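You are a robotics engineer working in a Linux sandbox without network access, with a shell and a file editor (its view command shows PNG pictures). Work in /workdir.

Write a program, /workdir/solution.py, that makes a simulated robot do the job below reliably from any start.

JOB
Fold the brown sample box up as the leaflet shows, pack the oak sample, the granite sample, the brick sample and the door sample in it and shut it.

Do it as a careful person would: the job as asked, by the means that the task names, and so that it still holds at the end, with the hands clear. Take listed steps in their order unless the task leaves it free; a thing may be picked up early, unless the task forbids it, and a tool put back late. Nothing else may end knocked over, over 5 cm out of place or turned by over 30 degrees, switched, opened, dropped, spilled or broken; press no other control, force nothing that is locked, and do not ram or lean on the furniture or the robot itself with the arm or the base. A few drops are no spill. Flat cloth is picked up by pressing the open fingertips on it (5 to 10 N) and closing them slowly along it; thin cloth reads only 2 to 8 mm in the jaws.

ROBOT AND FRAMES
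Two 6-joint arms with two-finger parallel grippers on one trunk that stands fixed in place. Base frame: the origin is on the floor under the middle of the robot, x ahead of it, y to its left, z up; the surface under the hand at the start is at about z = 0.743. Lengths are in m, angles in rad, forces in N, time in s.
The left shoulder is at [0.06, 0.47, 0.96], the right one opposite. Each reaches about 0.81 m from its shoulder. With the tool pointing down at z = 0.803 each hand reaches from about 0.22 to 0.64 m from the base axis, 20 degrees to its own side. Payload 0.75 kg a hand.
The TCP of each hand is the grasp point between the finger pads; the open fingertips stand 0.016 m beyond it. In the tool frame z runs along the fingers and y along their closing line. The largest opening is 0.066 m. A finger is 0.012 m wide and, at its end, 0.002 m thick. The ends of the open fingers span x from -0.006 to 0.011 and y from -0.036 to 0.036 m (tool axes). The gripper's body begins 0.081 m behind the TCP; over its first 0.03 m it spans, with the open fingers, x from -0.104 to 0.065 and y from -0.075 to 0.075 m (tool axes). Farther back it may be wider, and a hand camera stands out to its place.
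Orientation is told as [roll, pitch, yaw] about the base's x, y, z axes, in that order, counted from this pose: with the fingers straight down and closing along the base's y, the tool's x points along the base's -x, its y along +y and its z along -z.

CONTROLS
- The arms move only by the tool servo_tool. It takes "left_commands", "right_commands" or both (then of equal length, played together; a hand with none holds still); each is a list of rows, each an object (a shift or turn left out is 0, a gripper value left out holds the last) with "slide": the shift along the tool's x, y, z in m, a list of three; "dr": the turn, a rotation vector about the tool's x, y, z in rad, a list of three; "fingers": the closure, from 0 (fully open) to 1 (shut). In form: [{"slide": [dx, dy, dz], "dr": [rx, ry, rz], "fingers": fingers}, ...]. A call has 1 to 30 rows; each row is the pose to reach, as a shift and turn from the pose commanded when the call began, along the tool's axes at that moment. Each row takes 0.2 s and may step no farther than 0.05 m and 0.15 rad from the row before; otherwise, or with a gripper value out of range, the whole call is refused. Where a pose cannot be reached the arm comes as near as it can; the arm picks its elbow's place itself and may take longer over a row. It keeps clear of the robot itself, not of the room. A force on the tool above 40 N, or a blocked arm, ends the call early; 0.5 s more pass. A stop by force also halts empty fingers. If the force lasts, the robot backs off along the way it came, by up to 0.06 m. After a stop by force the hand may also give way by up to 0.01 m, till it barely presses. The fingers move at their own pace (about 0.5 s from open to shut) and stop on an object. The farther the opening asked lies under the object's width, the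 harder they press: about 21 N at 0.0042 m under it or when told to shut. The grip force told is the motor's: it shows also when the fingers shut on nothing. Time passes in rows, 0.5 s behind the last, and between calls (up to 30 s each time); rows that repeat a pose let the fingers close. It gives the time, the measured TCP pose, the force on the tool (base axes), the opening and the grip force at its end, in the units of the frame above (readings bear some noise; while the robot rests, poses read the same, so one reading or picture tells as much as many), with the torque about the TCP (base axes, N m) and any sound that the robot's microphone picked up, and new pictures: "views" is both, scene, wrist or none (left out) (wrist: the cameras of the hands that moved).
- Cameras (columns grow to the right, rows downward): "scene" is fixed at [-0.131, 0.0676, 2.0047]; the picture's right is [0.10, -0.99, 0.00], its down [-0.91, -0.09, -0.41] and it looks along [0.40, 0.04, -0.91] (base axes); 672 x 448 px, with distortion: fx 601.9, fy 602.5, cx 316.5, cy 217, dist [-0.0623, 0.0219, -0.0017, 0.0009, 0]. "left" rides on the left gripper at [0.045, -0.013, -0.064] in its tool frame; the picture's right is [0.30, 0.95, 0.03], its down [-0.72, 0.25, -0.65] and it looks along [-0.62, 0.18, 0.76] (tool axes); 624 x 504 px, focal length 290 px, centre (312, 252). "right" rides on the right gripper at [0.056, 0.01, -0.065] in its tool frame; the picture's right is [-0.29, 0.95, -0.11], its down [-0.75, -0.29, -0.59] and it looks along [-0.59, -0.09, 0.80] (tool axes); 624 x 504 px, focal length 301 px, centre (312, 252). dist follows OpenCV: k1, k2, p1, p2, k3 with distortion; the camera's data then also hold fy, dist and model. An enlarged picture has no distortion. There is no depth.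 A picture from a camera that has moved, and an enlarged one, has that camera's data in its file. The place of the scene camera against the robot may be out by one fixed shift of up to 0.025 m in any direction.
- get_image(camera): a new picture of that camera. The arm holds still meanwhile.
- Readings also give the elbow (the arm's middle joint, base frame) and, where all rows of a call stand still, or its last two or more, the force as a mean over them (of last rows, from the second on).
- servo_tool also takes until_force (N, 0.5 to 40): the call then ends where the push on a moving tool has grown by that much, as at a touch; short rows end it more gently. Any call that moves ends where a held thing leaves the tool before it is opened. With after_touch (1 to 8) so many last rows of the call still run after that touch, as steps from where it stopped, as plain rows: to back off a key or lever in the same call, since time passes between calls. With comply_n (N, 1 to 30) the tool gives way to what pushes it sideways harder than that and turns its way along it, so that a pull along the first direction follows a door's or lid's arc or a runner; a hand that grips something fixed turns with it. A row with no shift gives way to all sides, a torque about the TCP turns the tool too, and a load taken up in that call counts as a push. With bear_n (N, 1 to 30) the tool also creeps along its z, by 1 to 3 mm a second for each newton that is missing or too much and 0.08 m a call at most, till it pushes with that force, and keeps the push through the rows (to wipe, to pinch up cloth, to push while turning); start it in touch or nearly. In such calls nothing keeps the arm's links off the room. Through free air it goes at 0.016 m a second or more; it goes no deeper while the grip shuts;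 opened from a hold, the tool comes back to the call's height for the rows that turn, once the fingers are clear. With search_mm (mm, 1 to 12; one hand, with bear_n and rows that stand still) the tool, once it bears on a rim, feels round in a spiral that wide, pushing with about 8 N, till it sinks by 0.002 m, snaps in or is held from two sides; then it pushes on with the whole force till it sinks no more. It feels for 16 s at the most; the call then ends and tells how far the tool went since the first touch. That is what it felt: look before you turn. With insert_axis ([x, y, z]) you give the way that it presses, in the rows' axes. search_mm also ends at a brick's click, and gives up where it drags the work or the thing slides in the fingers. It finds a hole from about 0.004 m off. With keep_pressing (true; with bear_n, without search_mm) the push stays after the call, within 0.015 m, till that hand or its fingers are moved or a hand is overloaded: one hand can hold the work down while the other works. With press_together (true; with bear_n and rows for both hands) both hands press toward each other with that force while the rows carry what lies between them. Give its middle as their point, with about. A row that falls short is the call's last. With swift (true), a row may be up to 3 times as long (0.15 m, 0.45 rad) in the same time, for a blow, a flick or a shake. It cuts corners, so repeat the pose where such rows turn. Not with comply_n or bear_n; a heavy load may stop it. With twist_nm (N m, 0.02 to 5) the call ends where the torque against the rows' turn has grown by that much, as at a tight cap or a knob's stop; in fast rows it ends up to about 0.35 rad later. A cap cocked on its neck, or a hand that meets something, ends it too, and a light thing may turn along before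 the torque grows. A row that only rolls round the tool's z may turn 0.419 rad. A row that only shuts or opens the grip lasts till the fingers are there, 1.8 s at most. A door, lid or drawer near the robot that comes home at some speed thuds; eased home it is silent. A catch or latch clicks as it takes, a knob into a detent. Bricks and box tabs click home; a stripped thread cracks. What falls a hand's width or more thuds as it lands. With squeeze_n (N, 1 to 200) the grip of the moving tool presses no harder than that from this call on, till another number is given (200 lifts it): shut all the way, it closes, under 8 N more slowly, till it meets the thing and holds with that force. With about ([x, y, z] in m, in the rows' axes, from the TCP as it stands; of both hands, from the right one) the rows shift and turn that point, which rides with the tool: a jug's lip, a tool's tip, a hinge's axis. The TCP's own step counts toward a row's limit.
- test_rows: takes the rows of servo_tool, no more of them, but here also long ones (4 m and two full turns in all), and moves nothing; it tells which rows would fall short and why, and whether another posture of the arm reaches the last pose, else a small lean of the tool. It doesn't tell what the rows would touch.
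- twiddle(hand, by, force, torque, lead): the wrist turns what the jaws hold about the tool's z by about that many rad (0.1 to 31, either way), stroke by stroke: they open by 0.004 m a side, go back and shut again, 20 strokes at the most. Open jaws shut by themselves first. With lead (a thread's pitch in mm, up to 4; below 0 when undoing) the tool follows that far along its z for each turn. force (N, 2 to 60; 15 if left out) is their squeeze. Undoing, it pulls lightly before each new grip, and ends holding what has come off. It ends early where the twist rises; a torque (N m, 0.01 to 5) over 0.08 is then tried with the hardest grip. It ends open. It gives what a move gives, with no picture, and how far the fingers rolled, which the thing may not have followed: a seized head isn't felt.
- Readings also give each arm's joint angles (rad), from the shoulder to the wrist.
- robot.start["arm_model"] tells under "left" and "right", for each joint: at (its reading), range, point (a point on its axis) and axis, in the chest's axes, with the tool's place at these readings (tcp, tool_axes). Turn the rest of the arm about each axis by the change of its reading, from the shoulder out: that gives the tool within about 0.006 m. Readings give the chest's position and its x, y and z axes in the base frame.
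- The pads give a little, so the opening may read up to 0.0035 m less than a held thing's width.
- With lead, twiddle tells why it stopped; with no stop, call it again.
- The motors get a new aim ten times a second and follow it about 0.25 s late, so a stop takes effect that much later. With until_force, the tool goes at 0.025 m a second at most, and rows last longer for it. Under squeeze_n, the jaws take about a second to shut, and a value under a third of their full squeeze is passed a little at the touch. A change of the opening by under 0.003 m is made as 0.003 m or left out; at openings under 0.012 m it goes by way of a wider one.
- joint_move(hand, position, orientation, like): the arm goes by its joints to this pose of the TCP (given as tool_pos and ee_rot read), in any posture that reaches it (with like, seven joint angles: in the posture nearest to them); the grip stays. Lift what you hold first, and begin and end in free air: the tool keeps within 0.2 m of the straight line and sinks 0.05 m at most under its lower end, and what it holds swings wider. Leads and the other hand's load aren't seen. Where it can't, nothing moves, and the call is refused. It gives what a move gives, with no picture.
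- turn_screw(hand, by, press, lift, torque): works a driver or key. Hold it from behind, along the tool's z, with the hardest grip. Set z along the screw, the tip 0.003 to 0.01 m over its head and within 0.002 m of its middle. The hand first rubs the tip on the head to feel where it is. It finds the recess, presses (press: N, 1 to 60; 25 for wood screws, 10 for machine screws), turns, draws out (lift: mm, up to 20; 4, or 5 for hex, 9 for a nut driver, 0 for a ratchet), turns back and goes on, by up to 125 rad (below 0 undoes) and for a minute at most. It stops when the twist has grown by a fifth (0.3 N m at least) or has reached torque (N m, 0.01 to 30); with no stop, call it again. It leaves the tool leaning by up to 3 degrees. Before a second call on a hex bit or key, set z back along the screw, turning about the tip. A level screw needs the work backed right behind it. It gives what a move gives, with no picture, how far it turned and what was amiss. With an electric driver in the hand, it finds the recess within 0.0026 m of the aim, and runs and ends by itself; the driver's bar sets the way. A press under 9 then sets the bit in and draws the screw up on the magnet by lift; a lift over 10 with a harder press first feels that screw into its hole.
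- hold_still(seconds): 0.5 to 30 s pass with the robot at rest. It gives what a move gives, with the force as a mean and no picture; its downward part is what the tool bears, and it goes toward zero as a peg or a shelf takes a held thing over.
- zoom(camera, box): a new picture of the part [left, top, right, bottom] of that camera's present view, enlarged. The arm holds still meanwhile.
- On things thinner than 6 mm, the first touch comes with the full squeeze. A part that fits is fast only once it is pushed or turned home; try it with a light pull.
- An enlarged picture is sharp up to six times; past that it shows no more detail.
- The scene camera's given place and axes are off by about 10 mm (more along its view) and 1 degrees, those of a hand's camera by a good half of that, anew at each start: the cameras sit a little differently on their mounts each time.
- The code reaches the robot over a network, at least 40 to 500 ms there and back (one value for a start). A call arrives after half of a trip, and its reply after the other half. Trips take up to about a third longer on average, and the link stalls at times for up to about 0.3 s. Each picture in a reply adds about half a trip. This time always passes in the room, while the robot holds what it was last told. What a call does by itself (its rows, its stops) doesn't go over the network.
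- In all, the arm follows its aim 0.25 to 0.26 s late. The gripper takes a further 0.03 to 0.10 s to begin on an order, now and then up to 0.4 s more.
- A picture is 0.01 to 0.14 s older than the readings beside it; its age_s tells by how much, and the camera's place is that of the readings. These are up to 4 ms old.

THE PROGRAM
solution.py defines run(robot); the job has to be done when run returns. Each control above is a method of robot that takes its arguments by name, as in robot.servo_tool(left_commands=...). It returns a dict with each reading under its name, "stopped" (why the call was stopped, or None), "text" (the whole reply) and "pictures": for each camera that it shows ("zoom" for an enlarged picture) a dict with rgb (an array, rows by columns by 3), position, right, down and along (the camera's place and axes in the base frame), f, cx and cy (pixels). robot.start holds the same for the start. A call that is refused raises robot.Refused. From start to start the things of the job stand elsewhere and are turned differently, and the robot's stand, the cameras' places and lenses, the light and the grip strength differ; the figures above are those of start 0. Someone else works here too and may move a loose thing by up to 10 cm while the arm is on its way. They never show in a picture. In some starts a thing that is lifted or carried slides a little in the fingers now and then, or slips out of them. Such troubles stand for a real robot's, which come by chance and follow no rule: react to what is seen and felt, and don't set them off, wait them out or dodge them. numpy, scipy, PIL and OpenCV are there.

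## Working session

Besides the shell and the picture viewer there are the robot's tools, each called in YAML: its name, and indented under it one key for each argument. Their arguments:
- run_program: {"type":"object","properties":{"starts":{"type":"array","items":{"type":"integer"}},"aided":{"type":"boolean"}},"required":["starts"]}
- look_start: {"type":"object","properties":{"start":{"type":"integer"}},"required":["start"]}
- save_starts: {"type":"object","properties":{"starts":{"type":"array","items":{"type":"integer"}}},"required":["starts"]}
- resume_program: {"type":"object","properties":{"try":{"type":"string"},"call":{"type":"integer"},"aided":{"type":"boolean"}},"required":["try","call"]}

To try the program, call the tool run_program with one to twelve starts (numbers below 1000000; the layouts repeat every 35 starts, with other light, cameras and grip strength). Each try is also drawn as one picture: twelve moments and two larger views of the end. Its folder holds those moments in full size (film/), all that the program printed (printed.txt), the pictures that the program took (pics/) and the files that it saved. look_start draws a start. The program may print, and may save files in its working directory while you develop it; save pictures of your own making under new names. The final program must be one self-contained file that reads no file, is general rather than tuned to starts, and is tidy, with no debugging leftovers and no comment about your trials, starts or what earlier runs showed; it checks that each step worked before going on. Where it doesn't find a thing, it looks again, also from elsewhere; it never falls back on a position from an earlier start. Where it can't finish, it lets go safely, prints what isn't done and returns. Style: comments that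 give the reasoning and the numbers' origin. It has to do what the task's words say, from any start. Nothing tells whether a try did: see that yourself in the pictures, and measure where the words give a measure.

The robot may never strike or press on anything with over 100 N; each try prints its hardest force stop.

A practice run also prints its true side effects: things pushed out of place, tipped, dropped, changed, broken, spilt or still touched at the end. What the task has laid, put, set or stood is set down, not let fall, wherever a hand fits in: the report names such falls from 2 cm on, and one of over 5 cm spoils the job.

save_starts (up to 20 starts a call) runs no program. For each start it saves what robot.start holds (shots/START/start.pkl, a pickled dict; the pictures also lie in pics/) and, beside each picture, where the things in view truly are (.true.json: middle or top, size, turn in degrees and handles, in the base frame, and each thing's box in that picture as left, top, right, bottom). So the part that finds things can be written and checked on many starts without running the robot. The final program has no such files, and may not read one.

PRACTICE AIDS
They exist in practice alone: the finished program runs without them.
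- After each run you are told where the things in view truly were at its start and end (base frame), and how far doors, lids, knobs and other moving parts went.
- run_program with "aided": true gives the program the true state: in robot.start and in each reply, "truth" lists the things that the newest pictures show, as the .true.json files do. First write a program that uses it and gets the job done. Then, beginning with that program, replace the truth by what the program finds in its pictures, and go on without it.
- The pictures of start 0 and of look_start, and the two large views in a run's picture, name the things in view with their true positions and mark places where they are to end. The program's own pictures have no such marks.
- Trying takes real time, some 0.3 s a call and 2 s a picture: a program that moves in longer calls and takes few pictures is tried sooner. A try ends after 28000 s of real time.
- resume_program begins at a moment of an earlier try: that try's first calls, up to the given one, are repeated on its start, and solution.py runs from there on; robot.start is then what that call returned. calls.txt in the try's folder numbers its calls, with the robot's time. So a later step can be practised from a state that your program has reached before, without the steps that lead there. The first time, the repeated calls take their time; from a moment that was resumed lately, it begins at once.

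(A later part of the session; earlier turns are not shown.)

```bash
cd /workdir && ls && ls dev src tmp | head -150 && wc -l src/*.py dev/*.py
```

```text
build.py
dev
last.sh
mont.py
pics
runs
shots
solution.py
src
start0
tmp
dev:
__pycache__
bot0.py
bot1.py
box.py
kin.py
prim.py
show.py
sol.py
vis0.py
wrap.py

src:
p1_geometry.py
p2_arm.py
p3_things.py
p4_vision.py

tmp:
a.png
b.png
cal.py
err.py
j.py
l.py
m0.png
m12.png
m6.png
rect.py
rect0.png
rect1.png
t1.py
top.py
   117 src/p1_geometry.py
   198 src/p2_arm.py
   109 src/p3_things.py
   174 src/p4_vision.py
    54 dev/bot0.py
    81 dev/bot1.py
    27 dev/box.py
    41 dev/kin.py
   355 dev/prim.py
    18 dev/show.py
   604 dev/sol.py
    57 dev/vis0.py
     9 dev/wrap.py
  1844 total
```

```bash
cd /workdir && cat src/p1_geometry.py src/p2_arm.py
```

```text
"""Fold the brown mailer box, pack the four samples in it and shut it.

The left hand does all the folding, in the leaflet's order, and packs; the right hand only brings over the
samples that lie beyond the left one's reach.  Before each step the box is measured anew, by fitting a hinged
model of it to pictures of the hand camera, and is slid to where the arm has room for that step.  After each
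step it is measured again, and the step is repeated if it has not worked.

Lengths are in mm and forces in N.  Joint angles are in rad, all other angles in degrees.  A pose is a 4 x 4
matrix; a hand's pose is that of the middle between its fingertips.
"""
import re
from collections import namedtuple
from itertools import product

import cv2
import numpy as np
from numpy.linalg import inv, norm
from scipy import ndimage
from scipy.optimize import least_squares
from scipy.spatial.transform import Rotation


class Setback(Exception):
    """A step went wrong in a way that a new look and a new try may put right."""


class GiveUp(Exception):
    """The job cannot go on."""


# ---------------------------------------------------------------------------------------------------- geometry

X, Y, Z = np.eye(3)


def sin(degrees):
    return np.sin(np.radians(degrees))


def cos(degrees):
    return np.cos(np.radians(degrees))


def heading(v):
    return np.degrees(np.arctan2(v[1], v[0]))


def unit(v):
    return v / np.maximum(norm(v, axis=-1, keepdims=True), 1e-12)


def polar(radius, angle, aside=0.0):
    """The 2D point at this radius and angle, set aside toward the smaller angles."""
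    return np.array([radius * cos(angle) + aside * sin(angle), radius * sin(angle) - aside * cos(angle)])


def pose(axes, point):
    T = np.eye(4)
    T[:3, :3], T[:3, 3] = axes, point
    return T


def shift(by):
    return pose(np.eye(3), by)


def raised(T, by):
    return shift(by * Z) @ T


def rotation(vector):
    return cv2.Rodrigues(np.array(vector, float))[0]


def turn(axis, angle, through=(0, 0, 0)):
    R = rotation(axis * np.radians(angle))
    return pose(R, through - R @ through)


def nudge(v):
    """The pose of a shift v[:3] and a rotation vector v[3:] (rad)."""
    return pose(rotation(v[3:6]), v[:3])


def lying(places, z):
    """Poses on a level surface from rows of (x, y, yaw)."""
    x, y, yaw = np.moveaxis(np.asarray(places, float), -1, 0)
    T = np.zeros(x.shape + (4, 4)) + np.eye(4)
    T[..., 0, 0], T[..., 0, 1], T[..., 1, 0], T[..., 1, 1] = cos(yaw), -sin(yaw), sin(yaw), cos(yaw)
    T[..., 0, 3], T[..., 1, 3], T[..., 2, 3] = x, y, z
    return T


def moved(T, points):
    """Points (n x 3) under a pose or a stack of poses, or one point under one pose."""
    points = np.asarray(points, float)
    if points.ndim == 1:
        return T[:3, :3] @ points + T[:3, 3]
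    return points @ np.swapaxes(T[..., :3, :3], -1, -2) + T[..., None, :3, 3]


def grid(*axes):
    return np.stack(np.meshgrid(*axes, indexing="ij"), -1).reshape(-1, len(axes)).astype(float)


def hand_pose(point, along=-Z, closing=Y):
    along = unit(np.asarray(along, float))
    closing = unit(closing - along * np.dot(closing, along))
    return pose(np.column_stack([np.cross(closing, along), closing, along]), point)


def straight(A, B, step, swing):
    """Poses from just after A to B, at most step (mm) and swing (degrees) apart."""
    D = inv(A) @ B
    v = np.r_[D[:3, 3], Rotation.from_matrix(D[:3, :3]).as_rotvec()]
    n = int(max(norm(v[:3]) / step, np.degrees(norm(v[3:])) / swing)) + 1
    return [A @ nudge(v * k / n) for k in range(1, n + 1)]
# -------------------------------------------------------------------------------------------------------- arms

# Link lengths and joint ranges as robot.start["arm_model"] tells them.  The joints are counted here as waist,
# shoulder, elbow, forearm roll, wrist pitch and wrist roll, all zero with the forearm and the hand level.
SHOULDER = {"left": np.array([60, 469.8, 960]), "right": np.array([60, -470.2, 960])}
UPPER_ARM, FOREARM, HAND = np.array([59.55, 0, 300]), 300.0, 215.74
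TIP_BEYOND_TCP, WIDEST = 16.0, 66.0
LOWEST = np.array([-3.054, -1.815, -1.536, -3.054, -1.832, -3.054])
HIGHEST = np.array([3.054, 1.221, 1.536, 3.054, 2.199, 3.054])
HAND_LEVEL = np.array([[0, 0, 1.0], [0, 1, 0], [-1, 0, 0]])
HAND_DOWN = np.diag([-1.0, 1, -1])
# How the soft joints follow, from commands compared with readings: their stiffness (N m/rad), their droop under
# the arm's weight (rad/N m) and the lag that friction leaves (rad, the shoulder's growing with its load).
STIFFNESS = np.array([43, 265, 227, 78, 37, 10.4])
DROOP = np.array([0, 2.3, 2.1, 0, 3, 0]) / 1e3
FRICTION, FRICTION_BY_LOAD = np.array([3, 4, 8.5, 3, 4, 3]) / 1e3, np.array([0, 1.25, 0, 0, 0, 0]) / 1e3

# One point of a hand's way: its pose, its opening (None: as it is) and how hard it is to press down.
Way = namedtuple("Way", "pose width press", defaults=(None, 0.0))


def chain(side, q):
    """The hand's pose, and a point on each joint's axis and that axis."""
    waist = rotation(Z * q[0])
    upper = waist @ rotation(Y * q[1])
    fore = upper @ rotation(Y * q[2]) @ rotation(X * q[3])
    hand = fore @ rotation(Y * q[4]) @ rotation(X * q[5])
    shoulder = SHOULDER[side]
    elbow = shoulder + upper @ UPPER_ARM
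    wrist = elbow + FOREARM * fore[:, 0]
    return (pose(hand @ HAND_LEVEL, wrist + HAND * hand[:, 0]),
            np.array([shoulder, shoulder, elbow, wrist, wrist, wrist]),
            np.array([Z, waist[:, 1], waist[:, 1], fore[:, 0], fore[:, 1], hand[:, 0]]))


def posture(side, T):
    """Joint angles for a pose or a stack of poses, elbow up.  Out of reach, the arm comes out stretched."""
    wrist = T[..., :3, 3] - HAND * T[..., :3, 2] - SHOULDER[side]
    upper, kink = norm(UPPER_ARM), np.arctan2(UPPER_ARM[0], UPPER_ARM[2])
    far = np.clip(norm(wrist, axis=-1), 50, upper + FOREARM - 1)
    waist = np.arctan2(wrist[..., 1], wrist[..., 0])
    shoulder = (np.arctan2(norm(wrist[..., :2], axis=-1), wrist[..., 2]) - kink
                - np.arccos((upper ** 2 + far ** 2 - FOREARM ** 2) / (2 * upper * far)))
    elbow = np.pi / 2 + kink - np.arccos((upper ** 2 + FOREARM ** 2 - far ** 2) / (2 * upper * FOREARM))
    fore = Rotation.from_euler("ZY", np.stack([waist, shoulder + elbow], -1).reshape(-1, 2)).inv().as_matrix()
    M = fore.reshape(waist.shape + (3, 3)) @ T[..., :3, :3] @ HAND_LEVEL.T
    return np.stack([waist, shoulder, elbow, np.arctan2(M[..., 1, 0], -M[..., 2, 0]),
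                     np.arccos(np.clip(M[..., 0, 0], -1, 1)), np.arctan2(M[..., 0, 1], M[..., 0, 2])], -1)


def loads(side, q):
    """Joint torques (N m) from the arm's own weight, and from one newton pulling the fingertips down."""
    T, points, axes = chain(side, q)

    def per_newton(at, last_joint):
        return (np.cross(at - points, -Z) * axes).sum(1) * (np.arange(6) <= last_joint) / 1e3

    # Weights (N) and their places, estimated from the size of the links.
    weights = [(7.75, points[1] + 0.7 * (points[2] - points[1]), 1),
               (7.16, points[2] + 0.62 * (points[3] - points[2]), 2),
               (1.13, points[3] + 47 * T[:3, 2], 4), (8.34, points[3] + 110 * T[:3, 2] - 12 * T[:3, 0], 5)]
    return sum(w * per_newton(at, joint) for w, at, joint in weights), per_newton(T[:3, 3], 5)


def camera_pose(picture):
    axes = np.column_stack([picture["right"], picture["down"], picture["along"]])
    return pose(Rotation.from_matrix(axes).as_matrix(), 1e3 * np.array(picture["position"]))


class Arm:
    """One arm, moved in true poses: what the readings miss and what the soft joints lose is made up for."""

    # The error of the readings is told by each joint's offset (rad) and bend under load (rad/N m), and by the
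    # camera's shift and turn on its mount.  These are their likely sizes, from the robot's description.
    ERROR_SIZE = np.r_[[0.03, 0.03, 0.03, 0.08, 0.05, 0.05], [0.003] * 6, [5.0] * 3, [0.01] * 3]

    def __init__(self, robot, side):
        self.robot, self.side, self.reply = robot, side, robot.start
        self.error = np.zeros(18)
        self.mount = inv(self.read()) @ camera_pose(robot.start["pictures"][side])
        self.heard, self.squeeze = "", 200
        self.restart(known=False)

    def restart(self, known):
        """Go on from where the arm is.  Rows count from the commanded pose, which no reading tells."""
        self.command, self.command_known = self.read(), known
        self.q, self.drift, self.trim = posture(self.side, self.command), np.zeros(6), np.zeros(6)

    def reading(self, name):
        return np.array(self.reply[f"{self.side}_{name}"])

    def read(self):
        axes = Rotation.from_euler("xyz", self.reading("ee_rot")).as_matrix() @ HAND_DOWN
        return pose(axes, 1e3 * self.reading("tool_pos")) @ shift(TIP_BEYOND_TCP * Z)

    def opening(self):
        return 1e3 * float(self.reading("opening"))

    def true(self, q):
        return chain(self.side, q + self.error[:6] + self.error[6:12] * loads(self.side, q)[0])[0]

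    def joints(self, T):
        q = posture(self.side, T) - self.error[:6]
        return np.clip(q - self.error[6:12] * loads(self.side, q)[0], LOWEST + 0.03, HIGHEST - 0.03)

    def at(self):
        return self.true(posture(self.side, self.read()))

    def aim(self):
        return self.true(self.q)

    def camera(self, q):
        return self.true(q) @ self.mount @ nudge(self.error[12:])

    def order(self, press=0.0):
        """The pose to command so that the joints come to rest at self.q and the hand presses down."""
        weight, lever = loads(self.side, self.q)
        lag = (FRICTION + FRICTION_BY_LOAD * abs(weight)) * self.drift
        return chain(self.side, self.q - DROOP * weight + lag + self.trim + press * lever / STIFFNESS)[0]

    def follow(self, ways, pace=25.0, planted=False, holding=False, **options):
        """Move through the ways, pace mm a row at most.  A planted hand stands on the table and hardly
        moves, so its joints' friction is not made up for, save that of the shoulder, which presses."""
        rows, last, here = [], self.command, self.aim()
        for way in ways:
            for T in straight(here, way.pose, pace, 5.5):
                q = self.joints(T)
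                # Friction swings round within about 3 mrad; a trim holds only near where it was found.
                self.drift = np.eye(6)[1] if planted else np.clip(self.drift + (q - self.q) / 0.003, -1, 1)
                self.trim *= 0 if planted else np.exp(-abs(q - self.q) / 0.1)
                self.q = q
                rows += [(C, way.width) for C in straight(last, self.order(way.press), pace + 4, 8)]
                last = rows[-1][0]
            here = way.pose
        self.play(rows, holding, **options)

    def play(self, rows, holding=False, **options):
        while rows:
            batch, back = [], inv(self.command)
            for C, width in rows[:30]:
                D = back @ C
                batch.append({"slide": (D[:3, 3] / 1e3).tolist(),
                              "dr": Rotation.from_matrix(D[:3, :3]).as_rotvec().tolist()})
                if width is not None:
                    batch[-1]["fingers"] = float(np.clip(1 - width / WIDEST, 0, 1))
            self.reply = self.robot.servo_tool(**{self.side + "_commands": batch}, squeeze_n=self.squeeze,
                                               **options)
            self.heard += " ".join(re.findall(r"heard:.*", self.reply["text"]))
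            stopped = self.reply["stopped"]
            if stopped:
                self.command = self.read()
                if holding or "held thing left" not in stopped:
                    self.restart(known=True)
                    raise Setback(stopped)
                # Card that slides out of the fingers is part of several folds: go on from that row.
                rows = rows[min(int(re.search(r"row (\d+)", stopped)[1]), len(rows) - 1):]
                rows[:1] = [(C, rows[0][1]) for C in straight(self.command, rows[0][0], 30, 8)]
            elif "out of reach" in self.reply["text"]:
                self.restart(known=False)
                raise Setback("a pose was out of reach")
            else:
                self.command, rows = rows[len(batch) - 1][0], rows[30:]

    def move(self, T, width=None, press=0.0, **options):
        self.follow([Way(T, width, press)], **options)

    def fingers(self, width):
        self.play([(self.command, width)] * 3)

    def settle(self, within=1.5):
        """Take out what friction has left between the aim and the readings."""
        for _ in range(4):
            if norm(self.at()[:3, 3] - self.aim()[:3, 3]) < within:
                break
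            short = self.q - posture(self.side, self.read())
            off = abs(short) > 0.0015
            same_way = short * self.drift > 0.9 * abs(short)
            self.trim = np.where(off, np.where(same_way, self.trim + short, 0), self.trim)
            self.drift = np.where(off, np.sign(short), self.drift)
            self.play([(self.order(), None)] * 2)

    def travel(self, T, height, width=None, holding=False):
        """Go up to at least this height, across and down to T."""
        A, B = (raised(P, max(0, height - P[2, 3])) for P in (self.aim(), T))
        if not self.command_known:
            # A move by the joints names its pose outright, so the commanded pose is known from then on.
            self.move(A)
            tcp = self.command @ shift(-TIP_BEYOND_TCP * Z)
            self.reply = self.robot.joint_move(
                hand=self.side, position=(tcp[:3, 3] / 1e3).tolist(),
                orientation=Rotation.from_matrix(tcp[:3, :3] @ HAND_DOWN).as_euler("xyz").tolist())
            self.command_known = True
        # The hand turns as evenly moving joints would turn it, which keeps the wrist within its ranges.
        qa, qb = self.joints(A), self.joints(B)
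        n = int(max(abs(qb - qa).sum() / 0.2, norm(B[:3, 3] - A[:3, 3]) / 24)) + 2
        across = [pose(self.true(q)[:3, :3], p)
                  for q, p in zip(np.linspace(qa, qb, n), np.linspace(A[:3, 3], B[:3, 3], n))]
        self.follow([Way(A)] + [Way(P, width) for P in across[1:] + [T]], holding=holding)
```

```bash
cd /workdir && cat src/p3_things.py src/p4_vision.py; cat build.py dev/show.py tmp/t1.py
```

```text
# ------------------------------------------------------------------------------------------------------ things

CARD = 3.0
Panel = namedtuple("Panel", "parent crease width pieces")


def die_cut():
    """The blank as measured in enlarged pictures.  Its frame lies under the middle of the bottom, with y toward
    the lid and x toward the side that is farther from the robot.  A crease's frame has x across the panel and z
    out of its inner face; a panel is made of convex pieces, each given by the corners of both its faces."""
    panels = {}

    def add(name, parent, at, outward, width, *pieces):
        solids = [np.array([(x, y, z) for x, y in piece for z in (0, CARD)], float) for piece in pieces]
        panels[name] = Panel(parent, lying([*at, heading(outward)], CARD / 2), width, solids)

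    def mirrored(half, m=-1):
        return [(m * x, y) for x, y in half]

    def whole(*half):
        return list(half) + mirrored(half)

    tab = [(36, -196), (38, -199), (69, -199), (71, -196)]
    add("bottom", None, (0, 0), X, 0, whole((96.5, -81.5), (96.5, 81.5)))
    add("front wall", "bottom", (0, -81.5), -Y, 55, whole((96.5, -81.5), (98.3, -87), (98.3, -136.5)))
    add("wall top", "front wall", (0, -136.5), -Y, 7, whole((94, -136.5), (94, -143.5)))
    add("inner wall", "wall top", (0, -143.5), -Y, 52.5, whole((94, -143.5), (91, -196)), tab, mirrored(tab))
    add("back wall", "bottom", (0, 81.5), Y, 55.1, whole((96.5, 81.5), (97, 136.6)))
    add("lid", "back wall", (0, 136.6), Y, 152, whole((92, 136.6), (92, 288.5)))
    add("tuck", "lid", (0, 288.5), Y, 45.9, whole((87.5, 288.5), (76, 334.4)))
    for side, m in (("far", 1), ("near", -1)):
        add(f"{side} side", "bottom", (m * 96.5, 0), m * X, 55.5,
            mirrored([(96.5, -78.3), (152, -78.3), (152, 78.3), (96.5, 78.3)], m))
        add(f"{side} front ear", f"{side} side", (m * 125, -78.3), -Y, 59.9,
            mirrored([(100, -78.3), (100, -138.2), (140, -138.2), (150, -118.2), (150, -78.3)], m))
        add(f"{side} back ear", f"{side} side", (m * 125, 78.3), Y, 58.5,
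            mirrored([(100, 78.3), (100, 136.8), (140, 136.8), (150, 116.8), (150, 78.3)], m))
        add(f"{side} wing", "lid", (m * 91.5, 228), m * X, 47.9,
            mirrored([(91.5, 142), (102, 143.6), (111.4, 149.9), (120.4, 160), (130.1, 174.5), (139.4, 192.8),
                      (139.4, 262.8), (91.5, 281.2)], m))
    return panels


PANELS = die_cut()
CREASES = list(PANELS)[1:]
# The leaflet on its stand, measured in the scene pictures: half its width, and how far its top edge lies behind
# and above its foot.
LEAFLET_HALF, LEAFLET_BACK, LEAFLET_UP = 210.0, 185.0, 265.0


class Thing:
    """Something on the table.  Its values are x, y and yaw, then whatever else its shape depends on."""

    def __init__(self, values, z):
        self.values, self.z = np.array(values, float), z

    @property
    def pose(self):
        return lying(self.values[:3], self.z)

    def changed(self, values):
        return type(self)(values, self.z)


class Box(Thing):
    """The box, with the angle of each crease; box[name] is that angle."""

    def __getitem__(self, name):
        return self.values[3 + CREASES.index(name)]

    def __setitem__(self, name, angle):
        self.values[3 + CREASES.index(name)] = angle

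    def folded(self, angles):
        other = self.changed(self.values)
        for name, angle in angles.items():
            other[name] = angle
        return other

    def frames(self):
        frames = {"bottom": np.eye(4)}
        for name, angle in zip(CREASES, self.values[3:]):
            panel = PANELS[name]
            frames[name] = frames[panel.parent] @ turn(panel.crease[:3, 1], -angle, panel.crease[:3, 3])
        return frames

    def crease(self, name):
        """The frame of a panel's crease in the box's frame, as it lies on the panel's parent."""
        return self.frames()[PANELS[name].parent] @ PANELS[name].crease

    def solids(self):
        return [moved(F, piece) for name, F in self.frames().items() for piece in PANELS[name].pieces]


class Sample(Thing):
    """A sample, with its length, width and thickness."""

    USUAL = (68.0, 45.0, 20.5)

    def solids(self):
        return [grid((-0.5, 0.5), (-0.5, 0.5), (0, 1)) * self.values[3:]]


class Leaflet(Thing):
    """The leaflet; its frame lies in the middle of its foot, with x pointing under it."""

    def solids(self):
        return [np.array([(x, y, z) for x, z in ((0, 0), (LEAFLET_BACK, LEAFLET_UP))
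                          for y in (-LEAFLET_HALF, LEAFLET_HALF)])]
# ------------------------------------------------------------------------------------------------------ vision

# One open finger in the hand's frame, with some margin, as it shows in the hand cameras.
FINGER = np.array([(x, y, z) for half, thick, z in ((10, 5, 3), (29, 22, -60))
                   for x in (-half, half) for y in (-2.5, thick)], float)
# The robot's platform, from the pictures and from where the robot refuses to go: front edge, top and underside.
PLATFORM_FRONT, PLATFORM_TOP, PLATFORM_UNDER = 173.0, 837.0, 785.0


class View:
    """A picture and where it was taken.  `evidence` tells for each pixel whether it shows the thing sought (1),
    something else (-1) or nothing of use (0)."""

    def __init__(self, picture, eye):
        self.lens = {key: value for key, value in picture.items() if key != "rgb"}
        self.eye = eye
        # The added 6 grey levels keep the colour of nearly black pixels from being noise.
        self.rgb = cv2.GaussianBlur(np.asarray(picture["rgb"], np.float32), (0, 0), 0.7) + 6
        self.clear = np.pad(np.ones(np.subtract(self.rgb.shape[:2], 4), np.float32), 2)
        self.evidence = np.zeros_like(self.clear)

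    def pixels(self, points):
        P = (points - self.eye[:3, 3]) @ self.eye[:3, :3]
        x, y = (P[..., k] / np.maximum(P[..., 2], 3) for k in (0, 1))
        if self.lens.get("dist") is not None:
            k1, k2, p1, p2, k3 = self.lens["dist"]
            r = np.minimum(x * x + y * y, 2)
            gain = 1 + r * (k1 + r * (k2 + r * k3))
            x, y = x * gain + 2 * p1 * x * y + p2 * (r + 2 * x * x), y * gain + p1 * (r + 2 * y * y) + 2 * p2 * x * y
        f = self.lens["f"]
        return np.stack([self.lens["cx"] + f * x, self.lens["cy"] + self.lens.get("fy", f) * y], -1) - 0.5

    def value(self, image, points):
        """An image's values where the points show; its border stands for everything beyond it."""
        uv = np.clip(self.pixels(points) + 0.5, 0, np.array(image.shape[1::-1]) - 1).astype(int)
        return image[uv[..., 1], uv[..., 0]]

    def hide(self, solid):
        cv2.fillConvexPoly(self.clear, cv2.convexHull(self.pixels(solid).astype(np.int32)), 0)

    def rays(self):
        """The direction in which each pixel looks, distortion aside."""
        rows, columns = np.indices(self.clear.shape) + 0.5
        return np.dstack([columns - self.lens["cx"], rows - self.lens["cy"],
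                          np.full(rows.shape, self.lens["f"])]) @ self.eye[:3, :3].T

    def hide_platform(self):
        rays = self.rays()
        reach = (PLATFORM_TOP - self.eye[2, 3]) / np.minimum(rays[..., 2], -1e-3)
        self.clear[self.eye[0, 3] + reach * rays[..., 0] < PLATFORM_FRONT] = 0

    def seek_card(self, box):
        """Card is told by how much redder than blue it is.  The colour cast differs between cameras, but the
        table always lies about 0.3 below the card, which is the warmest large thing around the box's place."""
        warmth = (self.rgb[..., 0] - self.rgb[..., 2]) / self.rgb.sum(-1)
        around = moved(box.pose, grid(range(-140, 141, 10), range(-140, 281, 10), [CARD]))
        seen = self.value(warmth, around)[self.value(self.clear, around) > 0]
        card = np.percentile(seen, 85) if len(seen) else 1.0
        self.evidence = np.clip((warmth - card + 0.16) / 0.09, -1, 1) * self.clear


class Outline:
    """Points on the outline that a thing shows to a camera, each bound to the edge on which it lies."""

    def __init__(self, view, thing, spacing):
        solids, eye = thing.solids(), moved(inv(thing.pose), view.eye[:3, 3])
        corners = np.concatenate(solids)
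        # The thing is cast from the camera on the table, which works for corners behind the lens as well.
        cast = eye[:2] + (corners[:, :2] - eye[:2]) * (eye[2] / np.maximum(eye[2] - corners[:, 2:], 5))
        covered, first, found = np.zeros((1600, 1600), np.uint8), 0, []
        for solid in solids:
            hull = first + cv2.convexHull(cast[first:first + len(solid)].astype(np.float32), returnPoints=False)[:, 0]
            cv2.fillConvexPoly(covered, np.round(cast[hull] + 800).astype(np.int32), 1)
            for a, b in zip(hull, np.roll(hull, -1)):
                n = int(min(norm(corners[b] - corners[a]), norm(cast[b] - cast[a])) / spacing + 0.3)
                found += [(a, b, (k + 0.5) / n) for k in range(n)]
            first += len(solid)
        a, b, share = np.array(found).T
        a, b, share = a.astype(int), b.astype(int), share[:, None]
        outward = unit(cast[b] - cast[a]) @ [[0, -1], [1, 0]]
        free = np.ones(len(a), bool)
        for gap in (1.8, 5):  # The slits between panels are narrower than 5 mm and do not count.
            x, y = np.clip(cast[a] + share * (cast[b] - cast[a]) + gap * outward + 800.5, 0, 1599).astype(int).T
            free &= covered[y, x] == 0
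        self.a, self.b, self.share = a[free], b[free], share[free]
        self.outward = np.pad(outward[free], ((0, 0), (0, 1)))

    def points(self, thing):
        corners = np.concatenate(thing.solids())
        return corners[self.a] + self.share * (corners[self.b] - corners[self.a])


def match(views, thing, places, margin):
    """For each place, the length of outline that has the thing inside and none of it outside, at this margin,
    less the length of which that is not so."""
    total = np.zeros(len(places))
    for view in views:
        outline = Outline(view, thing, 1.5 * margin)
        points, step = outline.points(thing), margin * outline.outward
        for k in range(0, len(places), 2000):
            T = lying(places[k:k + 2000], thing.z)
            inside, outside = (view.value(view.evidence, moved(T, points + d)) for d in (-step, step))
            total[k:k + 2000] += 1.5 * margin * np.minimum(inside, -outside).sum(1)
    return total


def search(views, thing, reach, swing, step, turn_step):
    """The thing at its best place within reach (mm) and swing (degrees) of its present one."""
    def both_ways(most, by):
        return by * np.arange(-round(most / by), round(most / by) + 1)

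    places = thing.values[:3] + grid(both_ways(reach, step), both_ways(reach, step), both_ways(swing, turn_step))
    return thing.changed(np.r_[places[match(views, thing, places, step).argmax()], thing.values[3:]])


def edges_near(view, points, outward, reach):
    """Where the evidence falls off within reach (pixels) of each outline point: the pixel, the edge's normal, and
    whether the point is in sight and whether an edge was found."""
    at = view.pixels(points)
    along = unit(view.pixels(points + 0.1 * np.cross(Z, outward)) - at)
    normal = view.pixels(points + 0.1 * outward) - at
    normal = unit(normal - along * (normal * along).sum(1, keepdims=True))
    steps = np.arange(-reach - 3, reach + 3.1, 0.5)
    line = at[:, None] + steps[:, None] * normal[:, None]
    profile, clear = (ndimage.map_coordinates(image, [line[..., 1], line[..., 0]], order=1)
                      for image in (view.evidence, view.clear))
    fall = np.minimum(profile[:, :-12], -profile[:, 12:])
    crosses = (profile[:, 6:-6] > 0) & (profile[:, 7:-5] <= 0)
    best = (fall * crosses * (1 - 0.5 * (steps[6:-6] / reach) ** 2)).argmax(1)
    each = np.arange(len(best))
    before, after = profile[each, best + 6], profile[each, best + 7]
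    offset = steps[best + 6] + 0.5 * np.clip(before / np.maximum(before - after, 1e-6), 0, 1)
    in_sight = clear[:, len(steps) // 2 - 6:len(steps) // 2 + 7].min(1) > 0.5
    return at + offset[:, None] * normal, normal, in_sight, in_sight & ((fall * crosses)[each, best] > 0.25)


Fit = namedtuple("Fit", "thing eyes information points share")


def refine(views, thing, freedom, eye_freedom, reaches=(12, 8, 5, 3)):
    """Fit the thing's values and the cameras' poses to the edges in the pictures.  The freedoms tell how far
    each may well be off.  The result tells how many outline points, and which share of them, lie on an edge."""
    n, eyes = len(thing.values), [view.eye for view in views]
    sigma = np.maximum(np.r_[freedom, np.tile(np.repeat(eye_freedom, 3), len(views))], 1e-6)
    x = np.zeros(len(sigma))
    for reach in reaches:
        now = thing.changed(thing.values + x[:n])
        varied = [now.changed(now.values + 0.01 * e) for e in np.eye(n)]
        slopes, misses, sighted = [], [], 0
        for k, view in enumerate(views):
            own = slice(n + 6 * k, n + 6 * k + 6)
            view.eye = eyes[k] @ nudge(x[own])
            outline = Outline(view, now, 4)
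            points = moved(now.pose, outline.points(now))
            edge, normal, in_sight, found = edges_near(view, points, outline.outward @ now.pose[:3, :3].T, reach)
            at, slope = view.pixels(points), np.zeros((len(points), len(x)))
            for j, other in enumerate(varied):
                slope[:, j] = ((view.pixels(moved(other.pose, outline.points(other))) - at) * normal).sum(1) / 0.01
            for j, e in enumerate(np.eye(6)):
                view.eye = eyes[k] @ nudge(x[own] + 1e-4 * e)
                slope[:, own.start + j] = ((view.pixels(points) - at) * normal).sum(1) / 1e-4
            view.eye = eyes[k]
            slopes.append(slope[found])
            misses.append(((edge - at) * normal).sum(1)[found])
            sighted += in_sight.sum()
        J, miss, step = np.concatenate(slopes), np.concatenate(misses), np.zeros(len(x))
        for scale in np.geomspace(reach, max(0.8, reach / 6), 6):  # Edges of other things lose their weight.
            weight = 1 / (1 + ((miss - J @ step) / scale) ** 2) ** 2
            information = J.T @ (J * weight[:, None]) + np.diag(sigma ** -2)
            step = np.linalg.solve(information, J.T @ (weight * miss) - x / sigma ** 2)
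        x += step
    good = int((abs(miss - J @ step) < 1.5).sum())
    return Fit(thing.changed(thing.values + x[:n]), [eye @ nudge(v) for eye, v in zip(eyes, x[n:].reshape(-1, 6))],
               information, good, good / max(sighted, 1))
import glob,sys
open('/workdir/dev/sol.py','w').write('\n\n'.join(open(f).read() for f in sorted(glob.glob('/workdir/src/p*.py'))))
import sys; sys.path[:0]=['/workdir/dev','/workdir']
from sol import *; import pickle, json, glob, time
from mont import mont
np.set_printoptions(precision=1,suppress=True,linewidth=220)
def draw(view,*things,ev=False):
    im=np.clip(view.rgb[...,::-1]*1.3,0,255).astype(np.uint8).copy()
    if ev: im=np.dstack([(127+127*view.evidence).astype(np.uint8)]*3)
    im[view.clear==0]=im[view.clear==0]//2+np.uint8([40,0,40])
    for t,col in zip(things,[(0,255,0),(0,0,255),(255,255,0),(0,255,255)]*9):
        for u in view.pixels(moved(t.pose,Outline(view,t,4).points(t))):
            if abs(u).max()<5000: cv2.circle(im,(int(round(u[0]*8)),int(round(u[1]*8))),10,col,-1,cv2.LINE_AA,3)
    return im
def shot(i):
    T={}
    for c in ('left','right','scene'):
        for o in json.load(open(f'/workdir/shots/{i}/pics/000_{c}.true.json'))['things']: T[o['name']]=o
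    b=T['brown sample box']
    return pickle.load(open(f'/workdir/shots/{i}/start.pkl','rb')),Box(np.r_[np.array(b['centre'][:2])*1e3,b['yaw'],np.zeros(14)],b['foot_top_z'][0]*1e3),T
from show import *
C={3:[(290,194),(195,305),(232,97),(110,198)],16:[(430,208),(345,105),(505,104),(401,8)],10:[(289,229),(195,375),(213,111),(59,217)],18:[(298,180),(204,308),(230,78),(97,192)]}
for i in range(20):
    s,B,T=shot(i); p=s['pictures']['scene']; v=View(p,camera_pose(p)); v.hide_platform(); t=time.time()
    b=Box(np.r_[380,250,0,np.zeros(14)],743); v.seek_card(b); b=search([v],b,220,45,14,4); b=search([v],b,20,6,5,1.5)
    f=refine([v],b,np.r_[20,20,5,np.zeros(14)],(8,.012)); v.eye=B.pose@inv(f.thing.pose)@f.eyes[0]; o=[]
    if i in C:
        def res(x): return (v.pixels(moved(lying(x[:3],B.z),[(0,-x[3],0),(0,x[3],0),(x[4],-x[3],x[5]),(x[4],x[3],x[5])]))-C[i]).ravel()
        r=least_squares(res,[600,300,0,200,180,260]); o=[r.x,round(r.cost,1)]
    print(i,(f.thing.values-B.values)[:3],f.points,round(f.share,2),round(time.time()-t,1),*o)
```

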